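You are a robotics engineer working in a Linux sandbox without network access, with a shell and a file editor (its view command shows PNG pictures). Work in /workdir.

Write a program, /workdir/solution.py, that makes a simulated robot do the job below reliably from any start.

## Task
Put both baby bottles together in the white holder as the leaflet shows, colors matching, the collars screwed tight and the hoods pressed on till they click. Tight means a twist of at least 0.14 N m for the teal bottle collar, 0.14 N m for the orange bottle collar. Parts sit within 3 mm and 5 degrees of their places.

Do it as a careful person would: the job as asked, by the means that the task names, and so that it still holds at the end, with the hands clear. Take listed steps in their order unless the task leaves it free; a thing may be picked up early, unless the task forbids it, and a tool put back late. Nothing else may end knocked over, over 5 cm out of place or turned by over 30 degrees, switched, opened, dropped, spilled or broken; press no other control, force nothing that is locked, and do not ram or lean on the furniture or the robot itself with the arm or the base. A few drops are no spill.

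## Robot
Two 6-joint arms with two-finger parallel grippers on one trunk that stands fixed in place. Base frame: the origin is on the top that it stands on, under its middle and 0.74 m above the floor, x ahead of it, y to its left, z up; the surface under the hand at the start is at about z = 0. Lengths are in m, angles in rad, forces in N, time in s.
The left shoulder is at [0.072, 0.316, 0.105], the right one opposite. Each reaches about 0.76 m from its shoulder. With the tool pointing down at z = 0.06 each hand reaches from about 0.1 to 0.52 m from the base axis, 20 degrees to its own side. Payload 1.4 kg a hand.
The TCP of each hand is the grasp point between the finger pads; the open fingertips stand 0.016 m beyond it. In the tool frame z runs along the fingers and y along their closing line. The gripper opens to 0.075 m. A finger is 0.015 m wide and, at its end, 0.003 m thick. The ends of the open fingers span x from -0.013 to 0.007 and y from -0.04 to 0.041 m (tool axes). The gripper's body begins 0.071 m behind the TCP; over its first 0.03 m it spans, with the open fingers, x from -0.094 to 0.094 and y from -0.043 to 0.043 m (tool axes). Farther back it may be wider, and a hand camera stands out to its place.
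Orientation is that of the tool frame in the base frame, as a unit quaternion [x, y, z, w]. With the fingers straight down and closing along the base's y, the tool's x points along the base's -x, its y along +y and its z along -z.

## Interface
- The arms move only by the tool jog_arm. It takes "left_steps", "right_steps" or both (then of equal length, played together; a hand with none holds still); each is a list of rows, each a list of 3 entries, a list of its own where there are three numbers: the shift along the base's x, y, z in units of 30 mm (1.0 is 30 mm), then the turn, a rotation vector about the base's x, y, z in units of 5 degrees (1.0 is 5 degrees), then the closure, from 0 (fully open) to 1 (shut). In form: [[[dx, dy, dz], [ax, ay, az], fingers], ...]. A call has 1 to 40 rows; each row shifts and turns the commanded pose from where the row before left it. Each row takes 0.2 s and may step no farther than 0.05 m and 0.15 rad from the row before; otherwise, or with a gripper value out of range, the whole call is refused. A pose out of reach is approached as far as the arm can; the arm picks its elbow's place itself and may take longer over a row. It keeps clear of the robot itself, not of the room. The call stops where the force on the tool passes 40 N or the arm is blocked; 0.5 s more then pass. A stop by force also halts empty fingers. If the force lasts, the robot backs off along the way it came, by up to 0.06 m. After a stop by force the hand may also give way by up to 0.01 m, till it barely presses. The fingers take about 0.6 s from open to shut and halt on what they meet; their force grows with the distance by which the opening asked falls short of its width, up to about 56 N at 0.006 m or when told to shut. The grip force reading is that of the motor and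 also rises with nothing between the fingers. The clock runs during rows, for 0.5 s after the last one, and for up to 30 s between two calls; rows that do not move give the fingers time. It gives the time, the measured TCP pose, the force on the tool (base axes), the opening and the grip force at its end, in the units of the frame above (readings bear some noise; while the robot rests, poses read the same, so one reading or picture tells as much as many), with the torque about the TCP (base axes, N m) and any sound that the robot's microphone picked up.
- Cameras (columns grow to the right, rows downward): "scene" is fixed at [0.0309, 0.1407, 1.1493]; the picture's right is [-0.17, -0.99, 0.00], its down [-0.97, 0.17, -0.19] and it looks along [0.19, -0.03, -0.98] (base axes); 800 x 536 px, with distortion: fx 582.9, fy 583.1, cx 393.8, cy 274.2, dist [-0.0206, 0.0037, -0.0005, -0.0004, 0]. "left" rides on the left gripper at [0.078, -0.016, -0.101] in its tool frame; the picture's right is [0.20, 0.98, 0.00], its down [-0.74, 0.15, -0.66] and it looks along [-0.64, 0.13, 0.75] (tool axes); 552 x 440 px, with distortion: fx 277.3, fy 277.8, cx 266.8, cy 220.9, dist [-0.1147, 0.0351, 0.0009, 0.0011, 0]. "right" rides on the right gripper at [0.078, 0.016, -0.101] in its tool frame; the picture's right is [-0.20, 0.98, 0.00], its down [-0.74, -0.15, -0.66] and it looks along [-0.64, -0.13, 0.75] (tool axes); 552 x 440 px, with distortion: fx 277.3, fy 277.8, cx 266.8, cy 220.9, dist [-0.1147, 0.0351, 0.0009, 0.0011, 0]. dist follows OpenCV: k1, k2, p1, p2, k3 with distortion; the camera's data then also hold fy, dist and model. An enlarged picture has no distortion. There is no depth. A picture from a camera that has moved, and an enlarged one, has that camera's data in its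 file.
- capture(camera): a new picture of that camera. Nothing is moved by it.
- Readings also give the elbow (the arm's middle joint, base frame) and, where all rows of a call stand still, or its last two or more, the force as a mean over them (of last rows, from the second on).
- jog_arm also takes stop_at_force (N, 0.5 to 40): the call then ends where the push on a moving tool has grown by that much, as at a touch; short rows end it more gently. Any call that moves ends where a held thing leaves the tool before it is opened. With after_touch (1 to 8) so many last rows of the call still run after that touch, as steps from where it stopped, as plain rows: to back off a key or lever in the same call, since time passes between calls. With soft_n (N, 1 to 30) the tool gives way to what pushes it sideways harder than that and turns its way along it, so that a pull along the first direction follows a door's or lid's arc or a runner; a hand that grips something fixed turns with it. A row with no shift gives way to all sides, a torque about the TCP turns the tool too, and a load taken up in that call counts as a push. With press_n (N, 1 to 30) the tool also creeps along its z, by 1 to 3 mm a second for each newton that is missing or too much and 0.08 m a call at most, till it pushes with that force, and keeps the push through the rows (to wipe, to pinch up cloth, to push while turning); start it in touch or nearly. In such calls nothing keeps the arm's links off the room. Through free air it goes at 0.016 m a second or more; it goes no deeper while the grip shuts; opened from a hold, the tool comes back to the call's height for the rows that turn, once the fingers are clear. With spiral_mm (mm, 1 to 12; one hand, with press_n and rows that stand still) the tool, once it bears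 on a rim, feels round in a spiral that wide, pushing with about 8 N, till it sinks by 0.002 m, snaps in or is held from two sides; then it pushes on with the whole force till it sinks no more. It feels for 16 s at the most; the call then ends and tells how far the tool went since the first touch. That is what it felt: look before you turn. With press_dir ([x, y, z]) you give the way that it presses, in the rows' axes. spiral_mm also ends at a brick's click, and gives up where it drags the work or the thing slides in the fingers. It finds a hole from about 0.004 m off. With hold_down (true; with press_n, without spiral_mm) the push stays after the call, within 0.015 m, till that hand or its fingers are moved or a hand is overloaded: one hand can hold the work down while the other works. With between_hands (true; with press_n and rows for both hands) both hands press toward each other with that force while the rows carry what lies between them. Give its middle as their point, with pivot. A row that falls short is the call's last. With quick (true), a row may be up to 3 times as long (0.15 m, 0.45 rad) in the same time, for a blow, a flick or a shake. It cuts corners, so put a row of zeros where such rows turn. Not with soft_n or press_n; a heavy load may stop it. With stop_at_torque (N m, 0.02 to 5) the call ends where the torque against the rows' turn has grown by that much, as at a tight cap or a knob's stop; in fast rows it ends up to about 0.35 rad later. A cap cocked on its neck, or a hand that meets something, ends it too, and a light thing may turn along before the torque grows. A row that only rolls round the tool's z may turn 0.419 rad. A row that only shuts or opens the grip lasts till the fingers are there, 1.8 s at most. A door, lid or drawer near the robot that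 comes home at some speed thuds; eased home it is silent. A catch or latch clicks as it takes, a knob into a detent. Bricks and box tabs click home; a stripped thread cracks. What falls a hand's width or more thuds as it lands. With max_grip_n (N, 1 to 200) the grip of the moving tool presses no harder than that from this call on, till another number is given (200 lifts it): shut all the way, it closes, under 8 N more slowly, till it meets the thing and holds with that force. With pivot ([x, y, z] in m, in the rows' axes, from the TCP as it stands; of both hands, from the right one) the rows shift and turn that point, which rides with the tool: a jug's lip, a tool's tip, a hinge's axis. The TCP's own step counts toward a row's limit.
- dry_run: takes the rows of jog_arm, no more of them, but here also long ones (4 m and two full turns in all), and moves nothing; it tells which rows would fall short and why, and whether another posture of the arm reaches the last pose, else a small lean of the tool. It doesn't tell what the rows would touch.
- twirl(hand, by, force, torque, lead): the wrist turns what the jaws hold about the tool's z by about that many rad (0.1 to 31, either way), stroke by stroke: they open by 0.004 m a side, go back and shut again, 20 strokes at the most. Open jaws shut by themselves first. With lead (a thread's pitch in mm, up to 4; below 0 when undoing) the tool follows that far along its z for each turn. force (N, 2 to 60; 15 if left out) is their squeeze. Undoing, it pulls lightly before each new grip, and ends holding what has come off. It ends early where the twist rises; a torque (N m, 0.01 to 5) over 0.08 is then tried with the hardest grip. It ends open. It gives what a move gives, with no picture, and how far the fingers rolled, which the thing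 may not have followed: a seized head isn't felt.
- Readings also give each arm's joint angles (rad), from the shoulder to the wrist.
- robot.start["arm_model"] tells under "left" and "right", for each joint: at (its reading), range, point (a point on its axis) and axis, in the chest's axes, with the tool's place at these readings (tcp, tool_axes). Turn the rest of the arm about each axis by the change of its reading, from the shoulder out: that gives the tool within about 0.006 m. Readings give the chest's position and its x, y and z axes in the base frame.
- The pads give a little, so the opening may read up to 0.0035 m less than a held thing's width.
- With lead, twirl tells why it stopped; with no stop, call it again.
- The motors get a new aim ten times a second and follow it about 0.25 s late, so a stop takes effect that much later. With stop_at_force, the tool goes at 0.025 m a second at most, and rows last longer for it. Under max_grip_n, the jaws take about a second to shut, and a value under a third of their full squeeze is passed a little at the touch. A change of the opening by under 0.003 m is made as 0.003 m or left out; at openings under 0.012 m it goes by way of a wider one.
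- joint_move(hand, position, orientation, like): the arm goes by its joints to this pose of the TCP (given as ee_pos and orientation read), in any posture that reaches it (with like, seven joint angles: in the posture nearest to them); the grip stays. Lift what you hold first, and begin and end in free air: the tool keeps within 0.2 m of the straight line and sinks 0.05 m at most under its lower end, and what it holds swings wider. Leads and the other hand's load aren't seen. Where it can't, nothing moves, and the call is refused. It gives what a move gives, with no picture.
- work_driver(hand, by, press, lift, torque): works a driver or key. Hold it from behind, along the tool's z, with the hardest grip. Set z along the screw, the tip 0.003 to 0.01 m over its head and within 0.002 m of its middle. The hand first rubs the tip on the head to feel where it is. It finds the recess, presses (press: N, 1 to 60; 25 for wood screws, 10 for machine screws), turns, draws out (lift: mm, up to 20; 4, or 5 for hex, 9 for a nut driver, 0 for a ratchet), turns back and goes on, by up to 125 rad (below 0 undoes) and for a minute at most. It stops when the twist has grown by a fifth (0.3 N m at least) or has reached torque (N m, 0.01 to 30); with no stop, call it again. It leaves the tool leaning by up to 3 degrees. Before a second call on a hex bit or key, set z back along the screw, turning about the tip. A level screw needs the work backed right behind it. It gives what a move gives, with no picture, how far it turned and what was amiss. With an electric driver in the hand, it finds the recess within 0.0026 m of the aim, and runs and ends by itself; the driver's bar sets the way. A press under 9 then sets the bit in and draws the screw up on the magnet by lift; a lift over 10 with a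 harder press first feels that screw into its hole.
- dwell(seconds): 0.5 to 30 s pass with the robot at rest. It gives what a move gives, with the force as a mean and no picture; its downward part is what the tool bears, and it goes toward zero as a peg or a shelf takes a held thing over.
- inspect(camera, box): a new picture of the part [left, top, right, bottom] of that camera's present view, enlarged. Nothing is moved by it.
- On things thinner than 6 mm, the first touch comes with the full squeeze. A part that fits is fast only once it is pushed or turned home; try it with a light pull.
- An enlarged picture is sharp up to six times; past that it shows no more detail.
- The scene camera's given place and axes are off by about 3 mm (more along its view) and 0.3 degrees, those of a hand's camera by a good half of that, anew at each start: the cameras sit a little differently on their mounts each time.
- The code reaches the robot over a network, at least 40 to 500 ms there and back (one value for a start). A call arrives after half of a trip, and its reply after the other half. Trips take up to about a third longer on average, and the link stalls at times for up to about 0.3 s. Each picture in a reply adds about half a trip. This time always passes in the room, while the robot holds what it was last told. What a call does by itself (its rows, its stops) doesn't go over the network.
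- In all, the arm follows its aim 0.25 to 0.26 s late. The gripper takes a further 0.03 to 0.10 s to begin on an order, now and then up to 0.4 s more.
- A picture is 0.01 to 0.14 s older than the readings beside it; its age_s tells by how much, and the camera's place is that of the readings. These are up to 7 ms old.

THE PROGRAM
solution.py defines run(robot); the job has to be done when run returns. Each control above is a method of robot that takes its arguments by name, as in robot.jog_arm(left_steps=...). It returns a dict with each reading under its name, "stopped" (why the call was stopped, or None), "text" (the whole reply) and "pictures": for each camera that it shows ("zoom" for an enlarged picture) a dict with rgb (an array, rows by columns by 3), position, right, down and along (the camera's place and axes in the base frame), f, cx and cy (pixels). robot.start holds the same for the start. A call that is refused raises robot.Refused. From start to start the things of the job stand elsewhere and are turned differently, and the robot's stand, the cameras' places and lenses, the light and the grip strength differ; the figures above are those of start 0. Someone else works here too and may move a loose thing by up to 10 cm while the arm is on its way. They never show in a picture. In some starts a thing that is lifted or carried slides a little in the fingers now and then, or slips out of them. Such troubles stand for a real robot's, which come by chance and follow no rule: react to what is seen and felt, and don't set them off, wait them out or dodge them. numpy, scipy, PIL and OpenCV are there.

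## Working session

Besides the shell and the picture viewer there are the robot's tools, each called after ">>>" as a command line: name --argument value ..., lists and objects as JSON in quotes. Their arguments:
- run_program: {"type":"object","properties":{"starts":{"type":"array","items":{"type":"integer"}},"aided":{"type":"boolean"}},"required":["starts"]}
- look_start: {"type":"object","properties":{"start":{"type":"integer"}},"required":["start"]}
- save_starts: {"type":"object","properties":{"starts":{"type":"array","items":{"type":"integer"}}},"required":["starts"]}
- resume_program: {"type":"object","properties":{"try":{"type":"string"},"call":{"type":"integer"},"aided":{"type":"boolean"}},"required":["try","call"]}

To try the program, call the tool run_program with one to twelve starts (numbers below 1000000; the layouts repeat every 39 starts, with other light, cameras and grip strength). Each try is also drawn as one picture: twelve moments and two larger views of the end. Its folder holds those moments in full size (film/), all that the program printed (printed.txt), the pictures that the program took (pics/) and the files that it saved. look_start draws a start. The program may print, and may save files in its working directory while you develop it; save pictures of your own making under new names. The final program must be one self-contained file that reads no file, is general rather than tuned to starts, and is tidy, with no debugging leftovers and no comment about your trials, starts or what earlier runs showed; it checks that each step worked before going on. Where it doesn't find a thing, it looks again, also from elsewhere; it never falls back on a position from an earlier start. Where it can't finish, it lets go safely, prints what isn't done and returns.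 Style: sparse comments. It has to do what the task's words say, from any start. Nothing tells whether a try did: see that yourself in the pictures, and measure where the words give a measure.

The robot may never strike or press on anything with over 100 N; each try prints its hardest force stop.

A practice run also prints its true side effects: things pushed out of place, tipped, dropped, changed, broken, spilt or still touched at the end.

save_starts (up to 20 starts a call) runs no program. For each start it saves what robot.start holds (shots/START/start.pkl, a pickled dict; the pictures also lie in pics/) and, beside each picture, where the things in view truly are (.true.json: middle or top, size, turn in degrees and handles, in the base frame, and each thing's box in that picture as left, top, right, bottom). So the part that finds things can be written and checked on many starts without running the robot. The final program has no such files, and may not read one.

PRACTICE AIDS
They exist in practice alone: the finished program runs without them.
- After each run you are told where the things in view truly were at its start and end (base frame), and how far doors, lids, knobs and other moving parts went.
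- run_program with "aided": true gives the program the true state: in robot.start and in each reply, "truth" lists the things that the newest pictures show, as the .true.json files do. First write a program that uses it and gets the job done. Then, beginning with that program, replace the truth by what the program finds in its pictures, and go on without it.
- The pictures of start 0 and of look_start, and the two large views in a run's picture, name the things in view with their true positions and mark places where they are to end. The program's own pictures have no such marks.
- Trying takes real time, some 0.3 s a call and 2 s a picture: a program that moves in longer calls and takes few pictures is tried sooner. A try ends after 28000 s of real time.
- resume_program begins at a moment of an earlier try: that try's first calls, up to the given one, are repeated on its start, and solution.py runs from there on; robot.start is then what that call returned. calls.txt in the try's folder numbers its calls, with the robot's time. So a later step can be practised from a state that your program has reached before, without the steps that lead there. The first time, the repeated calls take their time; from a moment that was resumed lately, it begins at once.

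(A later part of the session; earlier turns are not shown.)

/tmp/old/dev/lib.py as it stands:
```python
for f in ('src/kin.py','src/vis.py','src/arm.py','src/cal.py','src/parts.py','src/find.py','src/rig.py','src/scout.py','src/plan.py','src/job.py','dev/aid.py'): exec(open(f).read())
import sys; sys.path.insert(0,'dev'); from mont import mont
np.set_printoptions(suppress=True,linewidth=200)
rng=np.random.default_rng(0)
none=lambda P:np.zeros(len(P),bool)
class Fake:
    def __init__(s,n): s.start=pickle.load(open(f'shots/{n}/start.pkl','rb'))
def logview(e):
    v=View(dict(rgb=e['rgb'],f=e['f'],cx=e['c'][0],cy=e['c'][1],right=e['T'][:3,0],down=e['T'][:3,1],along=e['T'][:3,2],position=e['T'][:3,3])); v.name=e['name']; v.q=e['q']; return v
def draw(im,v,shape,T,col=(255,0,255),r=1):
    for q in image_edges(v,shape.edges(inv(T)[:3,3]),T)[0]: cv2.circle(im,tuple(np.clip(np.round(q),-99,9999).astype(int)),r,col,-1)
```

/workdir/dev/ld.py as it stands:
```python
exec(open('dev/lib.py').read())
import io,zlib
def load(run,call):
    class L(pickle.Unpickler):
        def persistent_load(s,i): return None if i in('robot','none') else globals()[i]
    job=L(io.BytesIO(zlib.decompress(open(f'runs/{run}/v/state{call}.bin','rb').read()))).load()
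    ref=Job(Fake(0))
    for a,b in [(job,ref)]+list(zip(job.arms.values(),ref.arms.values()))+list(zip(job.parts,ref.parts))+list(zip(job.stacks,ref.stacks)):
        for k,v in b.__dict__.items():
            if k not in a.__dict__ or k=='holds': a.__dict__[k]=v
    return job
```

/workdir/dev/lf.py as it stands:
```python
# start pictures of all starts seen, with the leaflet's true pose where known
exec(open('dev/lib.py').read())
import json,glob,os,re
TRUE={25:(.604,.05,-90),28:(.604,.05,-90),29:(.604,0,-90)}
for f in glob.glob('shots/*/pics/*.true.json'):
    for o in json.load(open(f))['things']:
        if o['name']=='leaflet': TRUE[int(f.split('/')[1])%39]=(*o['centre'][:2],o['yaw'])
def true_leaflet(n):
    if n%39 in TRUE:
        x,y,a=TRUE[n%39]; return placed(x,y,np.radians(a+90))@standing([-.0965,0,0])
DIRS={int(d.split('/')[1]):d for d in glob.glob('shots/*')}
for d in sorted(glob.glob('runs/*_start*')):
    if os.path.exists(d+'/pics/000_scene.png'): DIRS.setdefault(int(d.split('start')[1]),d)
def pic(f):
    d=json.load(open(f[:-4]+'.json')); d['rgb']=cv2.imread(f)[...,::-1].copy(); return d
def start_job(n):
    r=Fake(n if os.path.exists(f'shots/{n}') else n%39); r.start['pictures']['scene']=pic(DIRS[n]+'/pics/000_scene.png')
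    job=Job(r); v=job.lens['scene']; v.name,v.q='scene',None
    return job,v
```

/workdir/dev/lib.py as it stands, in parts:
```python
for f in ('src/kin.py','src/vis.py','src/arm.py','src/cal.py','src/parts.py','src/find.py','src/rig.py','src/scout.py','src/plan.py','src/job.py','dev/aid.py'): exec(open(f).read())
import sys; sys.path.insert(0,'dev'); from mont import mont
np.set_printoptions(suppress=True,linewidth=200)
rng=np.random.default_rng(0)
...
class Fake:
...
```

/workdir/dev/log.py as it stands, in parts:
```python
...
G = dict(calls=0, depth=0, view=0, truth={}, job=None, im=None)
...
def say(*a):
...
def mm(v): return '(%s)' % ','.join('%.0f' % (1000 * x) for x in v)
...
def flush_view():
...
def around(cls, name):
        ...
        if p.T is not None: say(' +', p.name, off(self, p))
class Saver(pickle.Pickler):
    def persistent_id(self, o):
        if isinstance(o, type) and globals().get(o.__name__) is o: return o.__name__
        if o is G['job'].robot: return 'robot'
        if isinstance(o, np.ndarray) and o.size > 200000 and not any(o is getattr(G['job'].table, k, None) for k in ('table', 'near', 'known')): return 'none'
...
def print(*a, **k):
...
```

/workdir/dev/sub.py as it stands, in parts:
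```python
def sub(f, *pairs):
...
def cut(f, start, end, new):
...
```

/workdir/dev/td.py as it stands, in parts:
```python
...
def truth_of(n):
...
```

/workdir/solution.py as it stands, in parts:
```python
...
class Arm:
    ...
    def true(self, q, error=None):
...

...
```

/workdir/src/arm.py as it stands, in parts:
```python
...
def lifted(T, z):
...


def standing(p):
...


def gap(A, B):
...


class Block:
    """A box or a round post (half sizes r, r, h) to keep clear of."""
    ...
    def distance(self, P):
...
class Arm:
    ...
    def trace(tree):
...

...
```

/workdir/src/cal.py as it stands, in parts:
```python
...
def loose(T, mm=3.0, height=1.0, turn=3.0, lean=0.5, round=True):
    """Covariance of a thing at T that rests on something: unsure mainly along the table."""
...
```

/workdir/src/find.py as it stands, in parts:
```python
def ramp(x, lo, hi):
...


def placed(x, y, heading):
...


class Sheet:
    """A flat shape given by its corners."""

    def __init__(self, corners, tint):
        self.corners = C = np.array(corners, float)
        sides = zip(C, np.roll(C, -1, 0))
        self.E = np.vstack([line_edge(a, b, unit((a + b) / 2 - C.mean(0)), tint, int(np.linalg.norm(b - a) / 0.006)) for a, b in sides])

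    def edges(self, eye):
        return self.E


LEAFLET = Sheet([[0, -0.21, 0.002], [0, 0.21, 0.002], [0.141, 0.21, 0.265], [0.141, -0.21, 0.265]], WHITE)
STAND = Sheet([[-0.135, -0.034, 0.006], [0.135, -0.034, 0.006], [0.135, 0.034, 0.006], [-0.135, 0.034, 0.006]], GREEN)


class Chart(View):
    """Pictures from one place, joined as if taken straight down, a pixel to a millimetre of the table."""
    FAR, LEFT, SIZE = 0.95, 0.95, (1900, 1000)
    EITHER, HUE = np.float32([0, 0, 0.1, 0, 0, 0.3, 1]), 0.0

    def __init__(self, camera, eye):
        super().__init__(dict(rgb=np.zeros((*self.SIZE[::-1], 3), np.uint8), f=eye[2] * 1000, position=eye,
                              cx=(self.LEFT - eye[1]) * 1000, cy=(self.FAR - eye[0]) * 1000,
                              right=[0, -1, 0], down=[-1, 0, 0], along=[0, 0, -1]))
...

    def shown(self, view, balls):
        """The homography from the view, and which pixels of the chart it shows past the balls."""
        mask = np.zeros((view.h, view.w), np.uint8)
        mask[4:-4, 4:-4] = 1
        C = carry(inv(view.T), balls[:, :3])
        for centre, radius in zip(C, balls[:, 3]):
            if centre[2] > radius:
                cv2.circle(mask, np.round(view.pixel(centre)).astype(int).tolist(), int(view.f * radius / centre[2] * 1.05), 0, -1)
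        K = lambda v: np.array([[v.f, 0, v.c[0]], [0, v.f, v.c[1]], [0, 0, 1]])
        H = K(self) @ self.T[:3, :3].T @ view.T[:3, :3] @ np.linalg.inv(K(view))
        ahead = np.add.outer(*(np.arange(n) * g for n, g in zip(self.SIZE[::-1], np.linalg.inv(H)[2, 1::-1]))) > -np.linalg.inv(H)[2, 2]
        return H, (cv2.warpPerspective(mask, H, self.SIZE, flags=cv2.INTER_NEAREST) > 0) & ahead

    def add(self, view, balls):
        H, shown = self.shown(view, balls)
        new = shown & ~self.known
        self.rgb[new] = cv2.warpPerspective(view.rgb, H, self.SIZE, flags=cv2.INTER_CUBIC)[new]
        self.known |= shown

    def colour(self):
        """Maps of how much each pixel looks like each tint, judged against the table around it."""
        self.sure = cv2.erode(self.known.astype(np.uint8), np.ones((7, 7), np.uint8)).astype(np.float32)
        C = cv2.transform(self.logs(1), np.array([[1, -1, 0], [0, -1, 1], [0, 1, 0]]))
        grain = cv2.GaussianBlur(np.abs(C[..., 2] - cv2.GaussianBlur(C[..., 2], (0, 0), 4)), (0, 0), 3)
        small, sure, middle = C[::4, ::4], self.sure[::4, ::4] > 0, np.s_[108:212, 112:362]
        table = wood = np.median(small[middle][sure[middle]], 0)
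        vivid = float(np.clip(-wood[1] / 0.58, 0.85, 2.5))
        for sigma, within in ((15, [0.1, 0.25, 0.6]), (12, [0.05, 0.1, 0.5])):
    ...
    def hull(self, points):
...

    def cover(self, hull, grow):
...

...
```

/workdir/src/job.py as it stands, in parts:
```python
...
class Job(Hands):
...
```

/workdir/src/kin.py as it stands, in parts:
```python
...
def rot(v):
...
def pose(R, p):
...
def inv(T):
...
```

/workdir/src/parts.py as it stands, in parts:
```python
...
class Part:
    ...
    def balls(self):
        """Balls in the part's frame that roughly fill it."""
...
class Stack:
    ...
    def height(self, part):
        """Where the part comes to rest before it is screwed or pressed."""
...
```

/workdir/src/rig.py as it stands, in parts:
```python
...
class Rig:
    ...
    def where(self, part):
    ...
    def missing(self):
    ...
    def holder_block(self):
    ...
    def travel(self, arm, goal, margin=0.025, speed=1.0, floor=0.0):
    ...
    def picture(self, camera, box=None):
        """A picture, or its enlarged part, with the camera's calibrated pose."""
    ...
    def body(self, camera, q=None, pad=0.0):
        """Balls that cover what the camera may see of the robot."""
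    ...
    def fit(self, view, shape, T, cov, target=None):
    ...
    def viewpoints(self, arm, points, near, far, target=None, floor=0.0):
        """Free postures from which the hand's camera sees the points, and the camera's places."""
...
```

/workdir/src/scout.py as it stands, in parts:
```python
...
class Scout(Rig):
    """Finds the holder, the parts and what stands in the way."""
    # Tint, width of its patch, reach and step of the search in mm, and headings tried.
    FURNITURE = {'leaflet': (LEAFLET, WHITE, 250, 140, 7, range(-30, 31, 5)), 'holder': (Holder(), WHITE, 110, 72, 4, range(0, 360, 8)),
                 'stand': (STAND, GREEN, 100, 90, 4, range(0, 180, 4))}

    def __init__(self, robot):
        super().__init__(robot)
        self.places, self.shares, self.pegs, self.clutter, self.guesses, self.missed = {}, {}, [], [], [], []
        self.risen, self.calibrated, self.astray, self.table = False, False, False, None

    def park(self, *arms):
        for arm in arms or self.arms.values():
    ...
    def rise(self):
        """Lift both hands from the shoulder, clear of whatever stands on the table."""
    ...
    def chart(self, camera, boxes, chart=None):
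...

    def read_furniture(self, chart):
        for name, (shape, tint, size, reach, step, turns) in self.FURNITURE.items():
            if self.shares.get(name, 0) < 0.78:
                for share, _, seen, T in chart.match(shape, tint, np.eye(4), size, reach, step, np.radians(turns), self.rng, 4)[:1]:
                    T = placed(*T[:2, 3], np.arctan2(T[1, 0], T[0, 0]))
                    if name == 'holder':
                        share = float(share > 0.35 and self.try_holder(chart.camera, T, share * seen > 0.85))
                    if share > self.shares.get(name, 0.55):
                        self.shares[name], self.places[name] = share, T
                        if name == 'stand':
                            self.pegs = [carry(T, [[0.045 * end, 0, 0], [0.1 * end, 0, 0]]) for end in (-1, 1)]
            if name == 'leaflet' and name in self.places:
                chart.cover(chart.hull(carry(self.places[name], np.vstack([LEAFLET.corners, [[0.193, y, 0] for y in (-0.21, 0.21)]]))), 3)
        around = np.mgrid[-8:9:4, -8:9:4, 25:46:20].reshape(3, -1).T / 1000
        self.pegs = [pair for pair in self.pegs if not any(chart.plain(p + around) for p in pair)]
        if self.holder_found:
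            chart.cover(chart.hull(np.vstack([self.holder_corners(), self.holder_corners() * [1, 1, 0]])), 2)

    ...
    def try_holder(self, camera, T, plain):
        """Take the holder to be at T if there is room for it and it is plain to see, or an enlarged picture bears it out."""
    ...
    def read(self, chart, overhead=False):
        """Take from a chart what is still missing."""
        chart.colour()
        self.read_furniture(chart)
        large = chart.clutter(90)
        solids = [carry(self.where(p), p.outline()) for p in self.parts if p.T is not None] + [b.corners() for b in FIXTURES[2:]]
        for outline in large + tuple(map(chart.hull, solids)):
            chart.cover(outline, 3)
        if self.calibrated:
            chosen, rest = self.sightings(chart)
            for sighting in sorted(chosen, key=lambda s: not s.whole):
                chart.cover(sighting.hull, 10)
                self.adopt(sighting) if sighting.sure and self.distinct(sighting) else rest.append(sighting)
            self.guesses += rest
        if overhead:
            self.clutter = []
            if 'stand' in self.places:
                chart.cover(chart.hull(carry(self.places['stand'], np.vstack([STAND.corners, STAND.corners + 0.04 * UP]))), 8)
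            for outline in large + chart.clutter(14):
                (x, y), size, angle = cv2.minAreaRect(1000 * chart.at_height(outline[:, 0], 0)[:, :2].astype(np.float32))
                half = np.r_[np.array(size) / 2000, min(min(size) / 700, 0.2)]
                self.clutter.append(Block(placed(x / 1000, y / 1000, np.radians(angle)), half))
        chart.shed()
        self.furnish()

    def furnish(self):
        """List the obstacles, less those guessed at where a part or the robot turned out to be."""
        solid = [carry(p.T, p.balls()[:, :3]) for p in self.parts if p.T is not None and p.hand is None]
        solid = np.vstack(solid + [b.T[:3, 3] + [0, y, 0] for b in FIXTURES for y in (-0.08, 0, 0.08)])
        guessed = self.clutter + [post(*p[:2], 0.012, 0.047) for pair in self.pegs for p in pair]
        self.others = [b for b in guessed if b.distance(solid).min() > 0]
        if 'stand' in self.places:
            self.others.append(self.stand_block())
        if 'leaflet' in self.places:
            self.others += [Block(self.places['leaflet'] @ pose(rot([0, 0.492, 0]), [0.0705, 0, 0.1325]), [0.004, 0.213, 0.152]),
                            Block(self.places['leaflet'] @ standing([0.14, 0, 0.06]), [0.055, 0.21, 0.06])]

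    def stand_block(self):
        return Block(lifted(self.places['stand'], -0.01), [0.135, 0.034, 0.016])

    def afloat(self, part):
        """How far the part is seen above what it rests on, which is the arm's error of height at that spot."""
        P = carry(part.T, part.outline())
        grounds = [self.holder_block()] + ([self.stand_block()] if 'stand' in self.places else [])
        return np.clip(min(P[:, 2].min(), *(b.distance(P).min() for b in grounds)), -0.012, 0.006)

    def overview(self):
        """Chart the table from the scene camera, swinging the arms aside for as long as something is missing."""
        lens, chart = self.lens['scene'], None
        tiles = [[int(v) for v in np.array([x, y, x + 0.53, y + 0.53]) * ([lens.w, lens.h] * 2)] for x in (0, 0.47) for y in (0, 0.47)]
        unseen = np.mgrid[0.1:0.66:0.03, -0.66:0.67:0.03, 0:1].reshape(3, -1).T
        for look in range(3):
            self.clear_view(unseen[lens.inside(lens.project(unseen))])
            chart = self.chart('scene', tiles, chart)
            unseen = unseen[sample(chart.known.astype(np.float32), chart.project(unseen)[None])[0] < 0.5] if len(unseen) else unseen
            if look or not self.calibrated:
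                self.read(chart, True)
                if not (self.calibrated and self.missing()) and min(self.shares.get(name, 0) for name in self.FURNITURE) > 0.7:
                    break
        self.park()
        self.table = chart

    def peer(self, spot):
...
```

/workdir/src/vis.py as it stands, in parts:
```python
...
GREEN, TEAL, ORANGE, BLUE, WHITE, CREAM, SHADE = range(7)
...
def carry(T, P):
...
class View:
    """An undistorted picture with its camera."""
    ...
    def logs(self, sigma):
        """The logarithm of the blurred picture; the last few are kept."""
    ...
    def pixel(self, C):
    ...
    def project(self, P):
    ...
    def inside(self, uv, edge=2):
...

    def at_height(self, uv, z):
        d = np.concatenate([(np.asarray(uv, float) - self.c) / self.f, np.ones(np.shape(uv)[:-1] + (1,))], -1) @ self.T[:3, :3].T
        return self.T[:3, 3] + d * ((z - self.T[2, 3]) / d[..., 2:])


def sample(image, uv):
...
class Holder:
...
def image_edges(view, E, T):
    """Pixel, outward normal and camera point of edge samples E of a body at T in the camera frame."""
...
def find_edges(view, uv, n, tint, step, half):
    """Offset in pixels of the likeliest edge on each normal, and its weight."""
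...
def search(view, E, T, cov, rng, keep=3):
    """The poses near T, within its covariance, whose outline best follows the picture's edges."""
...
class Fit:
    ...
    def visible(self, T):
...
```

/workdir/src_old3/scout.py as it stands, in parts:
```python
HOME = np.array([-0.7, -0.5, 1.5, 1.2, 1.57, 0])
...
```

```bash
cd /workdir && cat > /tmp/t.py <<'E'
exec(open('dev/lf2.py').read().split("if 'lf2'")[0])
from scipy.optimize import least_squares
D=[]
for n in sorted(DIRS):
    T=true_leaflet(n)
    if T is None: continue
    job,v=start_job(n); f=job.fit(v,LEAFLET,inv(v.T)@T,loose(T,8,8,2,2,False))
    if f.quality<.93 or f.seen<.6: continue
    E=f.visible(f.T)[0]; uv,nn,C=image_edges(v,E,f.T); d,w=find_edges(v,uv,nn,E[:,9].astype(int),1,4)
    ok=(w>.5)&(abs(d)<1.5); D.append((v,T,E[ok,:3],(uv+nn*d[:,None])[ok],nn[ok]))
print(len(D))
def res(p):
    out=[]
    for v,T,P,uv,nn in D:
        t=(P[:,2]-.002)/.263; Q=np.stack([p[0]+(p[2]-p[0])*t,P[:,1]/.21*p[4],p[1]+(p[3]-p[1])*t],1)
        out.append(np.sum((v.project(carry(T,Q))-uv)*nn,1))
    return np.concatenate(out)
r=least_squares(res,[0,.002,.141,.265,.21],loss='soft_l1'); print(np.round(r.x,4),np.std(r.fun),np.std(res([0,.002,.141,.265,.21])))
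E
python /tmp/t.py
```

```text
65
[0.0005 0.006  0.1501 0.2671 0.2102] 2.2549033458898182 3.435274423042454
```

```bash
cd /workdir && cat dev/sub.py && cat dev/sim.py | head -70
```

```text
def sub(f, *pairs):
    f='/workdir/'+f; s=open(f).read()
    for a,b in pairs:
        assert s.count(a)==1,(f,a,s.count(a))
        s=s.replace(a,b)
    open(f,'w').write(s)
def cut(f, start, end, new):
    f='/workdir/'+f; s=open(f).read(); assert s.count(start)==1,(start,s.count(start)); a=s.index(start); b=s.index(end,a+1) if end else len(s)
    open(f,'w').write(s[:a]+new+s[b:])
"""Kinematic smoke test with perfect sight: python dev/sim.py layouts..."""
exec(open('dev/tp.py').read().split('\nif __name__')[0])
import traceback
class Bot:
    def __init__(s,job): s.job=job; s.T={k:job.reading(a) for k,a in job.arms.items()}; s.open={k:.075 for k in s.T}; s.t=0; s.calls=0; s.grip=None
    def reply(s,**k):
        s.calls+=1; out=dict(stopped=None,t=s.t,**k)
        for a,T in s.T.items():
            tq=0.05+0.4*any(st.turned>12.5 and list(st.members)[-1].kind=='collar' and list(st.members)[-1] not in st.fast for st in s.job.stacks)
            out.update({a+'_ee_pos':T[:3,3].copy(),a+'_orientation':Rot.from_matrix(T[:3,:3]).as_quat(),a+'_opening':s.open[a],a+'_force':np.zeros(3),a+'_torque':np.array([0,0,tq])})
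        return out
    def dwell(s,seconds): s.t+=seconds; return s.reply()
    def jog_arm(s,**k):
        for a in s.T:
            rows=k.get(a+'_steps',[]); assert len(rows)<=40
            for d,r,c in rows:
                d,r=np.array(d)*.03,np.radians(np.array(r)*5); assert np.linalg.norm(d)<=.05 and np.linalg.norm(r)<=.15 and 0<=c<=1
                s.T[a]=pose(rot(r)@s.T[a][:3,:3],s.T[a][:3,3]+d); s.t+=.2
                if c<1: s.open[a]=.075*(1-c)
                elif not s.job.held(s.job.arms[a]):
                    p=min([p for p in s.job.parts if p.T is not None and p.hand is None],key=lambda p:np.linalg.norm(carry(p.T,p.level*UP)-s.job.tool(s.job.arms[a])[:3,3])-p.width)
                    s.open[a]=p.width-.002
        s.t+=.5
        return s.reply(heard='snap')
class V: name='x'
def picture(self,camera,box=None): self.robot.calls+=1; return V()
Rig.picture=picture; Rig.see=lambda *a:True; Rig.see_holder=lambda *a:True; Scout.check_table=lambda s:True
Scout.overview=lambda s:None
def pr(*a):
    e=sys.exc_info()[1]; LOG.append(' '.join(map(str,a))+('' if e is None else ' @'+'<'.join(f.name for f in traceback.extract_tb(e.__traceback__)[:0:-1]) if isinstance(e,Trouble) else traceback.format_exc()[-600:]))
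if __name__=='__main__':
  for n in map(int,sys.argv[1:]):
    job=setup(n); t0=time.time(); job.robot=Bot(job); job.calibrated=job.risen=True; job.PATIENCE=3; LOG=[]
    for p in job.missing(): p.rest(job.free_spots(p,p.attitudes()[0][:3,:3])[0])
    _p=print; print=pr; job.work(); print=_p
    print(n,job.robot.calls,'calls %.0fs cpu %.0fs'%(job.robot.t,time.time()-t0),' | '.join(LOG),flush=True)
```

```bash
cd /workdir && grep -n "places\|shares\|FURNITURE" dev/tp.py dev/log.py dev/tc.py dev/td8.py | cut -c1-220; python - <<'E'
exec(open('dev/sub.py').read())
sub('src/vis.py',("""    def at_height(self, uv, z):""",'''    def past(self, balls):
        """Which pixels the balls leave free."""
        mask = np.zeros((self.h, self.w), np.uint8)
        mask[4:-4, 4:-4] = 1
        for centre, radius in zip(carry(inv(self.T), balls[:, :3]), balls[:, 3]):
            if centre[2] > radius:
                cv2.circle(mask, np.round(self.pixel(centre)).astype(int).tolist(), int(self.f * radius / centre[2] * 1.05), 0, -1)
        return mask

    def at_height(self, uv, z):'''))
cut('src/find.py','    def shown(self, view, balls):','    def colour(self):','''    def add(self, view, balls):
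        """Fill in what the view shows past the balls."""
        K = lambda v: np.array([[v.f, 0, v.c[0]], [0, v.f, v.c[1]], [0, 0, 1]])
        H = K(self) @ self.T[:3, :3].T @ view.T[:3, :3] @ np.linalg.inv(K(view))
        ahead = np.add.outer(*(np.arange(n) * g for n, g in zip(self.SIZE[::-1], np.linalg.inv(H)[2, 1::-1]))) > -np.linalg.inv(H)[2, 2]
        new = (cv2.warpPerspective(view.past(balls), H, self.SIZE, flags=cv2.INTER_NEAREST) > 0) & ahead & ~self.known
        self.rgb[new] = cv2.warpPerspective(view.rgb, H, self.SIZE, flags=cv2.INTER_CUBIC)[new]
        self.known |= new

''')
sub('src/find.py',("""        return self.E

""",'''        return self.E

    def fill(self, view, image, T):
        """The mean of the image over the sheet at each pose T, less what lies round its border."""
        (u, v), (a, b, _, d) = np.mgrid[-1:11, -1:9].reshape(2, -1, 1), self.corners
        P = (a + (b - a) * (u + 0.5) / 10 + (d - a) * (v + 0.5) / 8) @ np.swapaxes(T[:, :3, :3], 1, 2) + T[:, None, :3, 3]
        return sample(image, view.project(P)) @ np.where((u % 11 < 10) & (v % 9 < 8), 1, -0.7).ravel() / 80

'''),
("LEAFLET = Sheet([[0, -0.21, 0.002], [0, 0.21, 0.002], [0.141, 0.21, 0.265], [0.141, -0.21, 0.265]], WHITE)",
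 "LEAFLET = Sheet([[0, -0.21, 0.006], [0, 0.21, 0.006], [0.15, 0.21, 0.267], [0.15, -0.21, 0.267]], WHITE)"),
("class Chart(View):",'''def papery(view):
    """How much each pixel looks like printed paper: light, finely patterned and less brown than the table."""
    light, cold = view.logs(1)[..., 1], view.logs(2)[..., 2] - view.logs(2)[..., 0]
    table = view.project(np.mgrid[0.1:0.5:0.02, -0.3:0.3:0.02, 0:1].reshape(3, -1).T)
    brown = np.median(sample(cold, table[view.inside(table)][None]))
    grain = cv2.GaussianBlur(np.abs(light - cv2.GaussianBlur(light, (0, 0), 3)), (0, 0), 5)
    return ramp(cold - brown, 0.1, 0.35) * ramp(light, 3.6, 4.1) * (0.3 + 0.7 * ramp(grain, 0.012, 0.035))


class Chart(View):'''))
sub('src/scout.py',
("""    FURNITURE = {'leaflet': (LEAFLET, WHITE, 250, 140, 7, range(-30, 31, 5)), 'holder': (Holder(), WHITE, 110, 72, 4, range(0, 360, 8)),
                 'stand': (STAND, GREEN, 100, 90, 4, range(0, 180, 4))}""",
"""    FURNITURE = {'holder': (Holder(), WHITE, 110, 72, 4, range(0, 360, 8)), 'stand': (STAND, GREEN, 100, 90, 4, range(0, 180, 4))}"""),
("self.places, self.shares, self.pegs, self.clutter, self.guesses, self.missed = {}, {}, [], [], [], []",
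 "self.shares, self.leaflets, self.pegs, self.clutter, self.guesses, self.missed = {}, [], [], [], [], []"),
("self.risen, self.calibrated, self.astray, self.table = False, False, False, None","self.risen, self.calibrated, self.astray, self.table, self.stand = False, False, False, None, None"),
("""    def read_furniture(self, chart):
""",'''    def read_leaflets(self, camera):
        """Note the leaflets that the camera shows, each unless it has been seen much better."""
        view = self.picture(camera)
        paper = cv2.GaussianBlur((papery(view) - 0.3) * view.past(self.body(camera)), (0, 0), 3)
        starts = placed(*np.mgrid[0.2:0.8:0.02, -1.1:1.1:0.025, -0.4:0.5:0.2].reshape(3, -1))
        score, away = LEAFLET.fill(view, paper, starts), lambda i: np.linalg.norm(starts[:, :2, 3] - starts[i, :2, 3], axis=1)
        for _ in range(3):
            near, found = away(np.argmax(score)) < 0.3, []
            for _ in range(5):
                i = np.argmax(score - 9 * ~near)
                score[away(i) < 0.03] = -9
                fit = self.fit(view, LEAFLET, inv(view.T) @ starts[i], loose(starts[i], 25, 2, 9, 0.3, False))
                found.append((fit.quality + LEAFLET.fill(view, paper, (view.T @ fit.T)[None])[0], view.T @ fit.T))
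            score[near] = -9
            worth, T = max(found, key=lambda f: f[0])
            if worth > max([1.05] + [w - 0.1 for w, known in self.leaflets if gap(known, T)[0] < 0.4]):
                self.leaflets = [(w, known) for w, known in self.leaflets if gap(known, T)[0] >= 0.4] + [(worth, flat(T))]
        self.furnish()

    def leaflet_ahead(self):
        return any(abs(T[1, 3]) < 0.5 for _, T in self.leaflets)

    def seek_leaflet(self):
        """Look for it with the hands' cameras, keeping above its height."""
        for arm in self.arms.values():
            if not self.leaflet_ahead():
                for q in self.viewpoints(arm, np.array([[0.48, -0.1 * arm.kin.s, 0.08]]), 0.38, 0.7, floor=0.27)[0][:1]:
                    self.travel(arm, q, floor=0.27)
                    self.read_leaflets(arm.side)
                    self.travel(arm, HOME, floor=0.27)

    def read_furniture(self, chart):
        for _, T in self.leaflets:
            chart.cover(chart.hull(carry(T, np.vstack([LEAFLET.corners, [[0.193, y, 0] for y in (-0.21, 0.21)]]))), 3)
'''),
("""                    T = placed(*T[:2, 3], np.arctan2(T[1, 0], T[0, 0]))
                    if name == 'holder':
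                        share = float(share > 0.35 and self.try_holder(chart.camera, T, share * seen > 0.85))
                    if share > self.shares.get(name, 0.55):
                        self.shares[name], self.places[name] = share, T
                        if name == 'stand':
                            self.pegs = [carry(T, [[0.045 * end, 0, 0], [0.1 * end, 0, 0]]) for end in (-1, 1)]
            if name == 'leaflet' and name in self.places:
                chart.cover(chart.hull(carry(self.places[name], np.vstack([LEAFLET.corners, [[0.193, y, 0] for y in (-0.21, 0.21)]]))), 3)
""","""                    if name == 'holder':
                        share = float(share > 0.35 and self.try_holder(chart.camera, flat(T), share * seen > 0.85))
                    if share > self.shares.get(name, 0.55):
                        self.shares[name] = share
                        if name == 'stand':
                            self.stand = flat(T)
                            self.pegs = [carry(self.stand, [[0.045 * end, 0, 0], [0.1 * end, 0, 0]]) for end in (-1, 1)]
"""),
("""            if 'stand' in self.places:
                chart.cover(chart.hull(carry(self.places['stand'], np.vstack""","""            if self.stand is not None:
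                chart.cover(chart.hull(carry(self.stand, np.vstack"""),
("""        self.others = [b for b in guessed if b.distance(solid).min() > 0]
        if 'stand' in self.places:
            self.others.append(self.stand_block())
        if 'leaflet' in self.places:
            self.others += [Block(self.places['leaflet'] @ pose(rot([0, 0.492, 0]), [0.0705, 0, 0.1325]), [0.004, 0.213, 0.152]),
                            Block(self.places['leaflet'] @ standing([0.14, 0, 0.06]), [0.055, 0.21, 0.06])]

    def stand_block(self):
        return Block(lifted(self.places['stand'], -0.01), [0.135, 0.034, 0.016])
""","""        self.others = [b for b in guessed if b.distance(solid).min() > 0] + self.stand_blocks()
        for _, T in self.leaflets:
            self.others += [Block(T @ pose(rot([0, 0.52, 0]), [0.075, 0, 0.136]), [0.007, 0.217, 0.155]),
                            Block(T @ standing([0.14, 0, 0.06]), [0.055, 0.21, 0.06])]

    def stand_blocks(self):
        return [] if self.stand is None else [Block(lifted(self.stand, -0.01), [0.135, 0.034, 0.016])]
"""),
("""        grounds = [self.holder_block()] + ([self.stand_block()] if 'stand' in self.places else [])
""","""        grounds = [self.holder_block()] + self.stand_blocks()
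"""),
("""            chart = self.chart('scene', tiles, chart)
""","""            chart = self.chart('scene', tiles, chart)
            self.read_leaflets('scene')
"""),
("""                if not (self.calibrated and self.missing()) and min(self.shares.get(name, 0) for name in self.FURNITURE) > 0.7:
                    break
        self.park()
        self.table = chart
""","""                furnished = self.leaflet_ahead() and min(self.shares.get(name, 0) for name in self.FURNITURE) > 0.7
                if furnished and not (self.calibrated and self.missing()):
                    break
        self.park()
        self.table = chart
        self.seek_leaflet()
"""))
sub('src/find.py',("class Sheet:","""def flat(T):
    return placed(*T[:2, 3], np.arctan2(T[1, 0], T[0, 0]))


class Sheet:"""))
E
cat > dev/lf3.py <<'E'
exec(open('dev/lf.py').read())
E=[];n2=0
for n in [int(a) for a in sys.argv[1:]] or sorted(DIRS):
    job,v=start_job(n); T=true_leaflet(n); job.picture=lambda c:v; job.read_leaflets('scene')
    main=[l for l in job.leaflets if abs(l[1][1,3])<.5]; rest=[l for l in job.leaflets if abs(l[1][1,3])>=.5]
    if len(main)!=1: print(n,'main',[(round(w,2),A[:2,3].round(3)) for w,A in main]); continue
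    w,A=main[0]; e=(A-T)[:2,3]*1000 if T is not None else np.zeros(2); E.append((w,*e,57*gap(A,T)[1] if T is not None else 0))
    if w<1.25 or np.abs(e).max()>14: print(n,round(w,2),e.round())
    for w,B in rest:
        n2+=1
        if not(abs(B[0,3]-.51)<.04 and -1<(B-A)[1,3]<-.7): print(n,'other',round(w,2),B[:2,3].round(3))
print(np.percentile(E,[0,5,50,95,100],axis=0).round(2).T,n2)
E
python dev/lf3.py
```

```text
dev/tp.py:15:        pickle.dump((th,job.places,job.pegs),open(f,'wb'))
dev/tp.py:16:    th,places,pegs=pickle.load(open(f,'rb')); th=list(th)
dev/tp.py:17:    job=Job(Fake(s)); job.table=Top(); job.places,job.pegs=places,pegs
dev/log.py:82:    say('read chart%d %.0fs' % (G['charts'], time.process_time() - t), ' '.join('%s%.2f' % (k[0], v) for k, v in self.shares.items()), 'others', len(self.others), 'missing:', [p.name for p in self.missing()
dev/td8.py:5:    s=' '.join('%s%.2f'%(k[0],v) for k,v in job.shares.items())+' pegs%d cl%d'%(len(job.pegs),len(job.others))
30 other 1.08 [ 0.504 -0.688]
74 1.33 [-11. -14.]
96 1.41 [10. 23.]
140 main []
1017 1.52 [25.  4.]
[[  1.29   1.44   1.65   1.77   1.78]
 [-13.16  -6.93   0.     5.82  24.6 ]
 [-14.22  -4.66   0.     6.58  22.87]
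 [  0.     0.     0.14   0.65   1.08]] 60
```

```bash
cd /workdir && sed -n 1,30p dev/tp.py | cut -c1-200; cat > /tmp/t.py <<'E'
exec(open('dev/lf.py').read())
job,v=start_job(140); v=View(pic('runs/041_start140/pics/300_scene.png')); v.name,v.q='scene',None
job.now={**job.now,'left_ee_pos': [0.5472, 0.31, 0.1064], 'left_orientation': [0.772, 0.587, 0.21, -0.123],'right_ee_pos': [0.2401, -0.4514, 0.3422], 'right_orientation': [0.303, 0.838, -0.154, 0.426]}
job.picture=lambda c:v; job.read_leaflets('scene'); print([(w,(T@standing([.0965,0,0]))[:2,3],np.degrees(np.arctan2(T[1,0],T[0,0]))) for w,T in job.leaflets])
for arm in job.arms.values():
    job.leaflets=[]; job.furnish(); job.now=Fake(0).start
    Q,eyes=job.viewpoints(arm, np.array([[0.48, -0.1 * arm.kin.s, 0.08]]), 0.38, 0.7, floor=0.27); print(len(Q),Q[:1].round(2),eyes[:1].round(2))
E
python /tmp/t.py
```

```text
exec(open('dev/lib.py').read())
import json
TN = {'tall bottle': 'tall baby bottle', 'short bottle': 'short baby bottle', 'tall vent': 'long vent tube', 'short vent': 'short vent tube', 'teat': 'wide teat'}
tname=lambda n: TN.get(n) or n.replace(' ',' bottle ')
class Top:
    def bare(s,P): return (P[...,0]>0)&(P[...,0]<.62)&(abs(P[...,1])<.75)
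def setup(s):
    f=f'/tmp/lay{s}.pkl'
    if not os.path.exists(f):
        exec(open('dev/td.py').read().split("if __name__")[0].split('\n',1)[1],globals())
        job,c=chart(s); job.read_furniture(c); th=truth_of(s)
        try:
            for cam in('left','right'): th+=[o for o in json.load(open(f'shots/{s}/pics/000_{cam}.true.json'))['things'] if not any(o['centre']==p['centre'] for p in th)]
        except Exception as e: print(e)
        pickle.dump((th,job.places,job.pegs),open(f,'wb'))
    th,places,pegs=pickle.load(open(f,'rb')); th=list(th)
    job=Job(Fake(s)); job.table=Top(); job.places,job.pegs=places,pegs
    for a in job.arms.values(): job.now[a.side+'_ee_pos']=a.kin.fk(HOME)[:3,3]; job.now[a.side+'_orientation']=Rot.from_matrix(a.kin.fk(HOME)[:3,:3]).as_quat()
    job.holder_found=True; job.move_holder(truthT(next(o for o in th if o['name']=='bottle holder')))
    for p in job.parts:
        o=next((o for o in th if o['name']==tname(p.name)),None)
        if o: th.remove(o); p.rest(truthT(o))
    job.clutter=[Block(pose(rot([0,0,np.radians(o['yaw'])]),o['centre']),np.array(o['size'])/2) for o in th if not any(k in o['name'] for k in('holder','stand','leaflet'))]
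    job.furnish(); return job
def chain(job,p,seat):
    txt=p.kind[0]
    for _ in range(4):
        pl=job.plan(p,seat)
        if not pl.arm: return txt+'NONE'
        txt+='%s%d%s%s'%(pl.arm.side[0].upper(),round(np.degrees(pl.lean)),"'%d"%p.holds.index(pl.hold)*(pl.hold is not p.holds[0]),'' if pl.score>.8 else '(%.2f)'%pl.score)
[(np.float64(1.513216407872008), array([ 0.5910321 , -0.01069844]), np.float64(-3.9911704722415653)), (np.float64(1.1008983906828274), array([0.90296397, 0.26611947]), np.float64(-3.3302967932186234))]
75 [[ 0.59 -0.34  1.36  1.43  1.9  -1.03]] [[0.22 0.33 0.4 ]]
76 [[ 0.41 -0.35  1.53  1.07  1.42  1.61]] [[ 0.23 -0.09  0.44]]
```

```bash
cd /workdir && python - <<'E'
exec(open('dev/sub.py').read())
sub('src/scout.py',("""            if worth > max([1.05] + [w - 0.1 for""","""            if worth > max([1.25 if abs(T[1, 3]) < 0.5 else 1.05] + [w - 0.1 for"""))
sub('dev/tp.py',("job.read_furniture(c); th=truth_of(s)","job.read_furniture(c); th=truth_of(s); v=job.lens['scene']; v.name,v.q='scene',None; job.picture=lambda c:v; job.read_leaflets('scene')"),
("(th,job.places,job.pegs)","(th,(job.stand,job.leaflets),job.pegs)"),("job.places,job.pegs=places,pegs","(job.stand,job.leaflets),job.pegs=places,pegs"))
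sub('dev/log.py',("class Saver(pickle.Pickler):","""@around(Scout, 'read_leaflets')
def _(old, self, camera):
    old(self, camera); o = G['truth'].get('leaflet')
    say('leaflets', camera, ['%.2f%s' % (w, mm(carry(T, [0.0965, 0, 0])[:2])) for w, T in self.leaflets], mm(o[0]['centre'][:2]) if o else '')
class Saver(pickle.Pickler):"""))
E
rm -f /tmp/lay*.pkl; time ./simall
```

```text
                                       ^^^^^^^^^^^^^^^^
                                       ^^^^^^^^^^^^^^^^
    def picture(self,camera,box=None): self.robot.calls+=1; return V()
    def picture(self,camera,box=None): self.robot.calls+=1; return V()
    job=setup(n); t0=time.time(); job.robot=Bot(job); job.calibrated=job.risen=True; job.PATIENCE=3; LOG=[]
    job=setup(n); t0=time.time(); job.robot=Bot(job); job.calibrated=job.risen=True; job.PATIENCE=3; LOG=[]
  File "/workdir/dev/sim.py", line 26, in picture
  File "/workdir/dev/sim.py", line 26, in picture
  File "/workdir/dev/sim.py", line 33, in <module>
  File "/workdir/dev/sim.py", line 33, in <module>
  File "<string>", line 101, in read_furniture
  File "<string>", line 101, in read_furniture
  File "<string>", line 11, in setup
  File "<string>", line 11, in setup
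  File "<string>", line 125, in try_holder
  File "<string>", line 125, in try_holder
  File "<string>", line 268, in look_at_holder
  File "<string>", line 268, in look_at_holder
AttributeError: 'Fake' object has no attribute 'calls'
AttributeError: 'Fake' object has no attribute 'calls'
Traceback (most recent call last):
Traceback (most recent call last):
5
real	1m24.013s
user	2m2.445s
sys	0m1.358s
```

```bash
cd /workdir && sed -i 's/job,c=chart(s); job.read_furniture(c);/job,c=chart(s); job.try_holder=lambda *a:False; job.read_furniture(c);/' dev/tp.py && time ./simall
```

```text
39
real	6m27.821s
user	12m29.239s
sys	0m5.354s
```

```bash
cd /workdir; grep -n "place teal collar" runs/039_start135/trace.txt | head; awk '/place .* teal collar/{c++} c==1' runs/039_start135/trace.txt | head -42 | cut -c1-150
```

```text
 327  491 place L teal collar teal-stack
 330  496  see teal collar v91 l True  q0.88/0.91 q0.88/0.91 (301,-41,212) t0 err(-4,0,-1) T0 in(-1.4,0.6,7.9) -40
 330  496  see teal-stack v91 l True  q0.64/0.64 q0.70/0.65 (302,-41,75) t1 err(-5,1,-1) T0
 330  496  see teat v91 l True  q0.77/1.00 q0.78/1.00 (301,-39,167) t0 err(-5,1,-1) T0
 334  500  see teal collar v92 l True  q0.86/0.88 q0.86/0.87 (303,-40,173) t0 err(-4,-1,-1) T0 in(-1.6,0.8,8.2) -40
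 334  500  see teal-stack v92 l True  q0.69/0.70 q0.70/0.71 (303,-41,75) t1 err(-4,1,-1) T0
 334  500  see teat v92 l True  q0.84/0.70 q0.83/0.69 (302,-39,167) t1 err(-4,1,-1) T0
 339  505  lower True (2.4,-4.1,3.7) [ 2. -2.  4.]
 341  506  see teal collar v93 l True  q0.92/0.73 (305,-45,154) t2 err(-4,-1,-2) T2 in(-1.6,0.7,8.1) -40
 344  509  see teal collar v94 l True  q0.90/0.85 q0.90/0.85 (300,-37,167) t1 err(-5,-2,-2) T1 in(-1.7,0.8,8.4) -40
 344  509  see teal-stack v94 l True  q0.67/0.65 q0.69/0.66 (301,-42,75) t0 err(-6,-0,-1) T0
 344  509  see teat v94 l True  q0.87/0.52 q0.81/0.55 (301,-41,166) t0 err(-5,0,-2) T0
 349  513  lower True (1.0,-2.2,4.8) [-0. -1.  4.]
 351  514  see teal collar v95 l True  q0.35/0.76 q0.95/0.93 (304,-46,154) t15 err(-4,-0,-2) T15 in(-2.7,1.0,9.2) -56
 354  518  see teal collar v96 l True  q0.80/0.84 q0.79/0.84 (299,-38,166) t5 err(-3,-1,-1) T6 in(-2.4,1.0,9.2) -50
 354  518  see teal-stack v96 l True  q0.71/0.70 q0.73/0.69 (303,-42,75) t0 err(-4,-0,-1) T0
 354  518  see teat v96 l True  q0.72/0.81 q0.74/0.79 (303,-41,167) t0 err(-3,-1,-1) T0
 359  523  lower True (1.9,-3.5,3.5) [-3.  3. -0.]
 361  524  see teal collar v97 l True  q0.76/0.70 q0.76/0.71 (305,-44,154) t1 err(-4,-1,-2) T3 in(-2.5,1.3,9.5) -50
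 364  527  see teal collar v98 l True  q0.75/0.83 q0.76/0.83 (302,-40,168) t1 err(-4,-3,-1) T1 in(-3.0,1.0,9.6) -48
 364  527  see teal-stack v98 l True  q0.70/0.71 q0.71/0.71 (302,-43,75) t0 err(-5,-1,-1) T0
 364  527  see teat v98 l True  q0.87/0.78 q0.85/0.76 (302,-41,166) t0 err(-5,-1,-2) T0
 369  532  lower True (1.6,-3.2,4.7) [ 1. -2.  4.]
 371  533  see teal collar v99 l True  q0.71/0.74 q0.71/0.75 (306,-45,155) t1 err(-4,-2,-1) T2 in(-2.9,0.9,9.2) -48
 374  536  see teal collar v100 l True  q0.73/0.83 q0.74/0.84 (301,-40,167) t1 err(-5,-2,-1) T1 in(-2.9,0.9,9.5) -49
 374  536  see teal-stack v100 l True  q0.68/0.70 q0.69/0.70 (302,-43,75) t0 err(-5,-1,-1) T0
 374  536  see teat v100 l True  q0.86/0.72 q0.84/0.68 (303,-41,167) t0 err(-5,-0,-1) T0
 379  540  lower True (1.5,-1.4,4.0) [-2.  2. -1.]
 381  541  see teal collar v101 l True  q0.72/0.72 q0.72/0.73 (301,-44,154) t1 err(-5,-2,-2) T2 in(-2.9,0.9,9.0) -48
 382  544 >>> Trouble: the teal collar does not go down
 382  544 set_aside L teal collar
 387  552  lower True (0.2,1.0,0.6) [-0. -4. -2.]
 391  557 survey
 394  566  holder v102 s True  q1.00/0.53 s0 (314,-95) err(-6,-1)
 395  566 plan orange collar _
 395  566  -> 0.53 R -0.17 (224,-153,0) w0.012
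 395  566 plan teal collar _
 395  566  -> 1.31 R 0.52 None w0.056
 395  566 take R teal collar 0.52
 400  578  see teal collar v104 r True  q0.94/1.00 (200,-64,10) t0 err(-6,-2,0) T0
 406  583  lower True (0.3,0.0,-1.0) [1. 1. 1.]
 409  587  shut 53.6
```

```bash
cd /workdir && cat dev/lw.py; python dev/lw.py 03 | tail -40 | cut -c1-220
```

```text
import re,sys,glob,collections
for pat in sys.argv[1:]:
    D=collections.defaultdict(list)
    for f in sorted(glob.glob('runs/%s*/trace.txt'%pat)):
        cur=None; shut=None
        for l in open(f):
            m=re.search(r' place . (?:\w+ )?(\w+) \w+-stack',l)
            if (s:=re.search(r'shut ([\d.]+)',l)): shut=s[1]
            if ' take ' in l: shut=None
            if m: cur=[0,shut,f.split('/')[1][9:]]; D[m[1]].append(cur)
            elif cur and re.search(r' (sits|take|set_aside|survey)',l): cur=None
            elif cur and ' lower ' in l: cur[0]+=1
    for k,v in D.items(): print(pat,k,len(v),'retried:',[tuple(x) for x in v if x[0]>1])
03 bottle 127 retried: [(2, '54.0', '84'), (2, '52.0', '96'), (2, '53.7', '106'), (2, '54.1', '106'), (2, '54.3', '113'), (5, '52.2', '114'), (2, '54.1', '116'), (2, '53.8', '132')]
03 vent 127 retried: []
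03 teat 123 retried: [(2, '25.9', '84'), (2, '26.1', '89'), (2, '26.6', '101'), (5, '24.6', '103'), (2, '24.7', '103'), (2, '26.7', '96'), (2, None, '111'), (3, '24.5', '111'), (2, '28.8', '114'), (3, '26.8', '111'), (2,
03 collar 123 retried: [(2, '55.1', '97'), (2, '55.1', '99'), (2, '54.8', '105'), (5, '54.9', '105'), (2, '53.5', '105'), (2, '54.6', '107'), (2, '54.1', '111'), (2, '55.1', '104'), (2, '54.9', '105'), (2, '54.1', '111')
03 hood 117 retried: []
```

```bash
cd /workdir && python - <<'E'
import glob,re
for f in sorted(glob.glob('runs/0[23]*/trace.txt')):
    L=open(f).read().split('\n')
    for i,l in enumerate(L):
        m=re.search(r'Trouble: the (.*) slipped out',l)
        if m:
            prev=[x for x in L[:i] if re.search(r' (take|place|set_down|set_aside) ',x)][-1].split()[2]
            nxt=next((x for x in L[i:] if re.search(r'(\+|see) '+m[1]+' ',x) and 'err' in x),'')
            print(f.split('/')[1],m[1],prev,re.findall(r'\([-\d,]+\) t\d+ err\S+ T\d+',nxt))
E
ls -d runs/0[23]*/trace.txt | wc -l
```

```text
022_start43 orange collar place ['(196,-436,10) t0 err(-4,-4,0) T0']
027_start78 teat set_aside ['(333,208,12) t115 err(-3,2,-0) T115']
027_start84 tall vent set_aside ['(282,-29,13) t83 err(5,1,-3) T85']
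027_start90 teat take ['(457,363,19) t0 err(6,-0,-0) T0']
027_start90 teat take ['(152,444,19) t0 err(-5,-0,7) T115']
027_start90 orange hood place ['(466,217,24) t0 err(3,1,0) T112']
030_start79 teat take ['(266,-727,12) t115 err(79,-533,-106) T0']
033_start104 teat take ['(173,580,19) t0 err(-5,-1,-0) T0']
033_start104 teat take ['(172,582,19) t0 err(-6,-0,-0) T0']
033_start109 teal hood take ['(155,-239,24) t0 err(-5,4,-0) T0']
033_start111 teat take ['(340,316,19) t0 err(2,-2,-0) T0']
033_start111 teat take ['(338,317,19) t0 err(2,-2,-0) T0']
033_start112 teat take ['(432,49,19) t0 err(3,0,-0) T0']
033_start112 teat take ['(431,49,19) t0 err(2,0,-0) T0']
038_start125 short bottle take ['(325,87,45) t0 err(4,3,-0) T0']
038_start129 tall bottle place ['(285,377,27) t90 err(8,-3,-0) T90']
039_start131 teal hood take ['(130,-196,24) t0 err(-1,2,-0) T0']
039_start137 orange collar place ['(166,-478,10) t0 err(-5,-1,0) T0']
104
```

```bash
cd /workdir && cat > /tmp/t.py <<'E'
exec(open('dev/ld.py').read())
import glob,re,json
S={}
for f in glob.glob('shots/*/pics/*.true.json'):
    for o in json.load(open(f))['things']:
        if o['name']=='drying stand': S[int(f.split('/')[1])%39]=o
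out=[]
for r in sorted(glob.glob('runs/03[2-9]*')):
    if not os.path.exists(r+'/trace.txt') or 'STATE = ' in open(r+'/solution.py').read(): continue
    n=int(r.split('start')[1]); m=re.search(r'^ *(\d+) +\d+ plan ',open(r+'/trace.txt').read(),re.M)
    if not m: continue
    try: job=load(r[5:],m[1])
    except Exception as e: print(r,e); continue
    T=job.places.get('stand'); o=S.get(n%39)
    if T is None: out.append(f'{n}:NONE'); continue
    if o is None: continue
    e=1000*(T[:2,3]-o['centre'][:2]); a=(np.degrees(np.arctan2(T[1,0],T[0,0]))-o['yaw']+90)%180-90
    out.append('%d:(%.0f,%.0f|%.0f)p%d'%(n,*e,a,len(job.pegs)))
print(' '.join(out))
E
python /tmp/t.py
```

```text
Traceback (most recent call last):
  File "/tmp/t.py", line 9, in <module>
    if not os.path.exists(r+'/trace.txt') or 'STATE = ' in open(r+'/solution.py').read(): continue
           ^^
NameError: name 'os' is not defined. Did you mean: 'o'? Or did you forget to import 'os'?
```

```bash
cd /workdir && sed -i 's/import glob,re,json/import glob,re,json,os/' /tmp/t.py && python /tmp/t.py
```

```text
runs/033_start104 Hold.__new__() takes from 4 to 9 positional arguments but 10 were given
runs/033_start105 Hold.__new__() takes from 4 to 9 positional arguments but 10 were given
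runs/033_start106 Hold.__new__() takes from 4 to 9 positional arguments but 10 were given
runs/033_start107 Hold.__new__() takes from 4 to 9 positional arguments but 10 were given
runs/033_start109 Hold.__new__() takes from 4 to 9 positional arguments but 10 were given
runs/033_start110 Hold.__new__() takes from 4 to 9 positional arguments but 10 were given
runs/033_start111 Hold.__new__() takes from 4 to 9 positional arguments but 10 were given
runs/033_start112 Hold.__new__() takes from 4 to 9 positional arguments but 10 were given
100:(1,-1|-0)p1 101:(-0,1|-0)p1 102:(-9,-4|-0)p1 103:(-0,-4|0)p1 95:(2,1|-0)p1 96:(-4,5|-0)p1 98:(-3,3|0)p1 99:(2,2|0)p1 104:(-8,-1|-0)p1 105:(2,1|-0)p1 106:(2,-4|-1)p2 108:(-4,-0|-0)p1 111:(2,-0|-0)p0 112:(4,-0|0)p1 113:(-2,2|-1)p2 114:(3,1|-0)p2 115:(-0,-2|-0)p1 111:(2,-0|-0)p1 112:(2,1|-0)p1 114:(3,1|-0)p2 116:(-3,-4|0)p1 118:(3,1|0)p1 119:(-4,-1|0)p1 120:(-11,1|-0)p1 121:(-11,-1|0)p1 122:(-5,-0|-0)p1 123:(2,-1|-0)p1 125:(3,3|0)p1 127:(-8,1|0)p1 130:(-6,1|0)p2 131:(-2,2|-0)p1 132:(-6,0|-0)p1 133:(-1,-1|-0)p1 134:(3,-0|-0)p1 135:(-6,0|0)p1 137:(-6,-2|-1)p1 138:(-2,3|-0)p1 139:(-1,-1|-0)p1
```

```bash
cd /workdir && cat > dev/e15.py <<'E'


_rl = Scout.read_leaflets
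Scout.read_leaflets = lambda self, camera: camera != 'scene' and _rl(self, camera)
def run(robot):
    job = Job(robot); G['job'] = job
    job.rise(); job.park(); job.seek_leaflet(); print(job.leaflets and [(round(w, 2), carry(T, [0.0965, 0, 0]).round(3)) for w, T in job.leaflets]); flush_view()
E
./mk dev/log.py dev/e15.py
```

```text
(no output)
```

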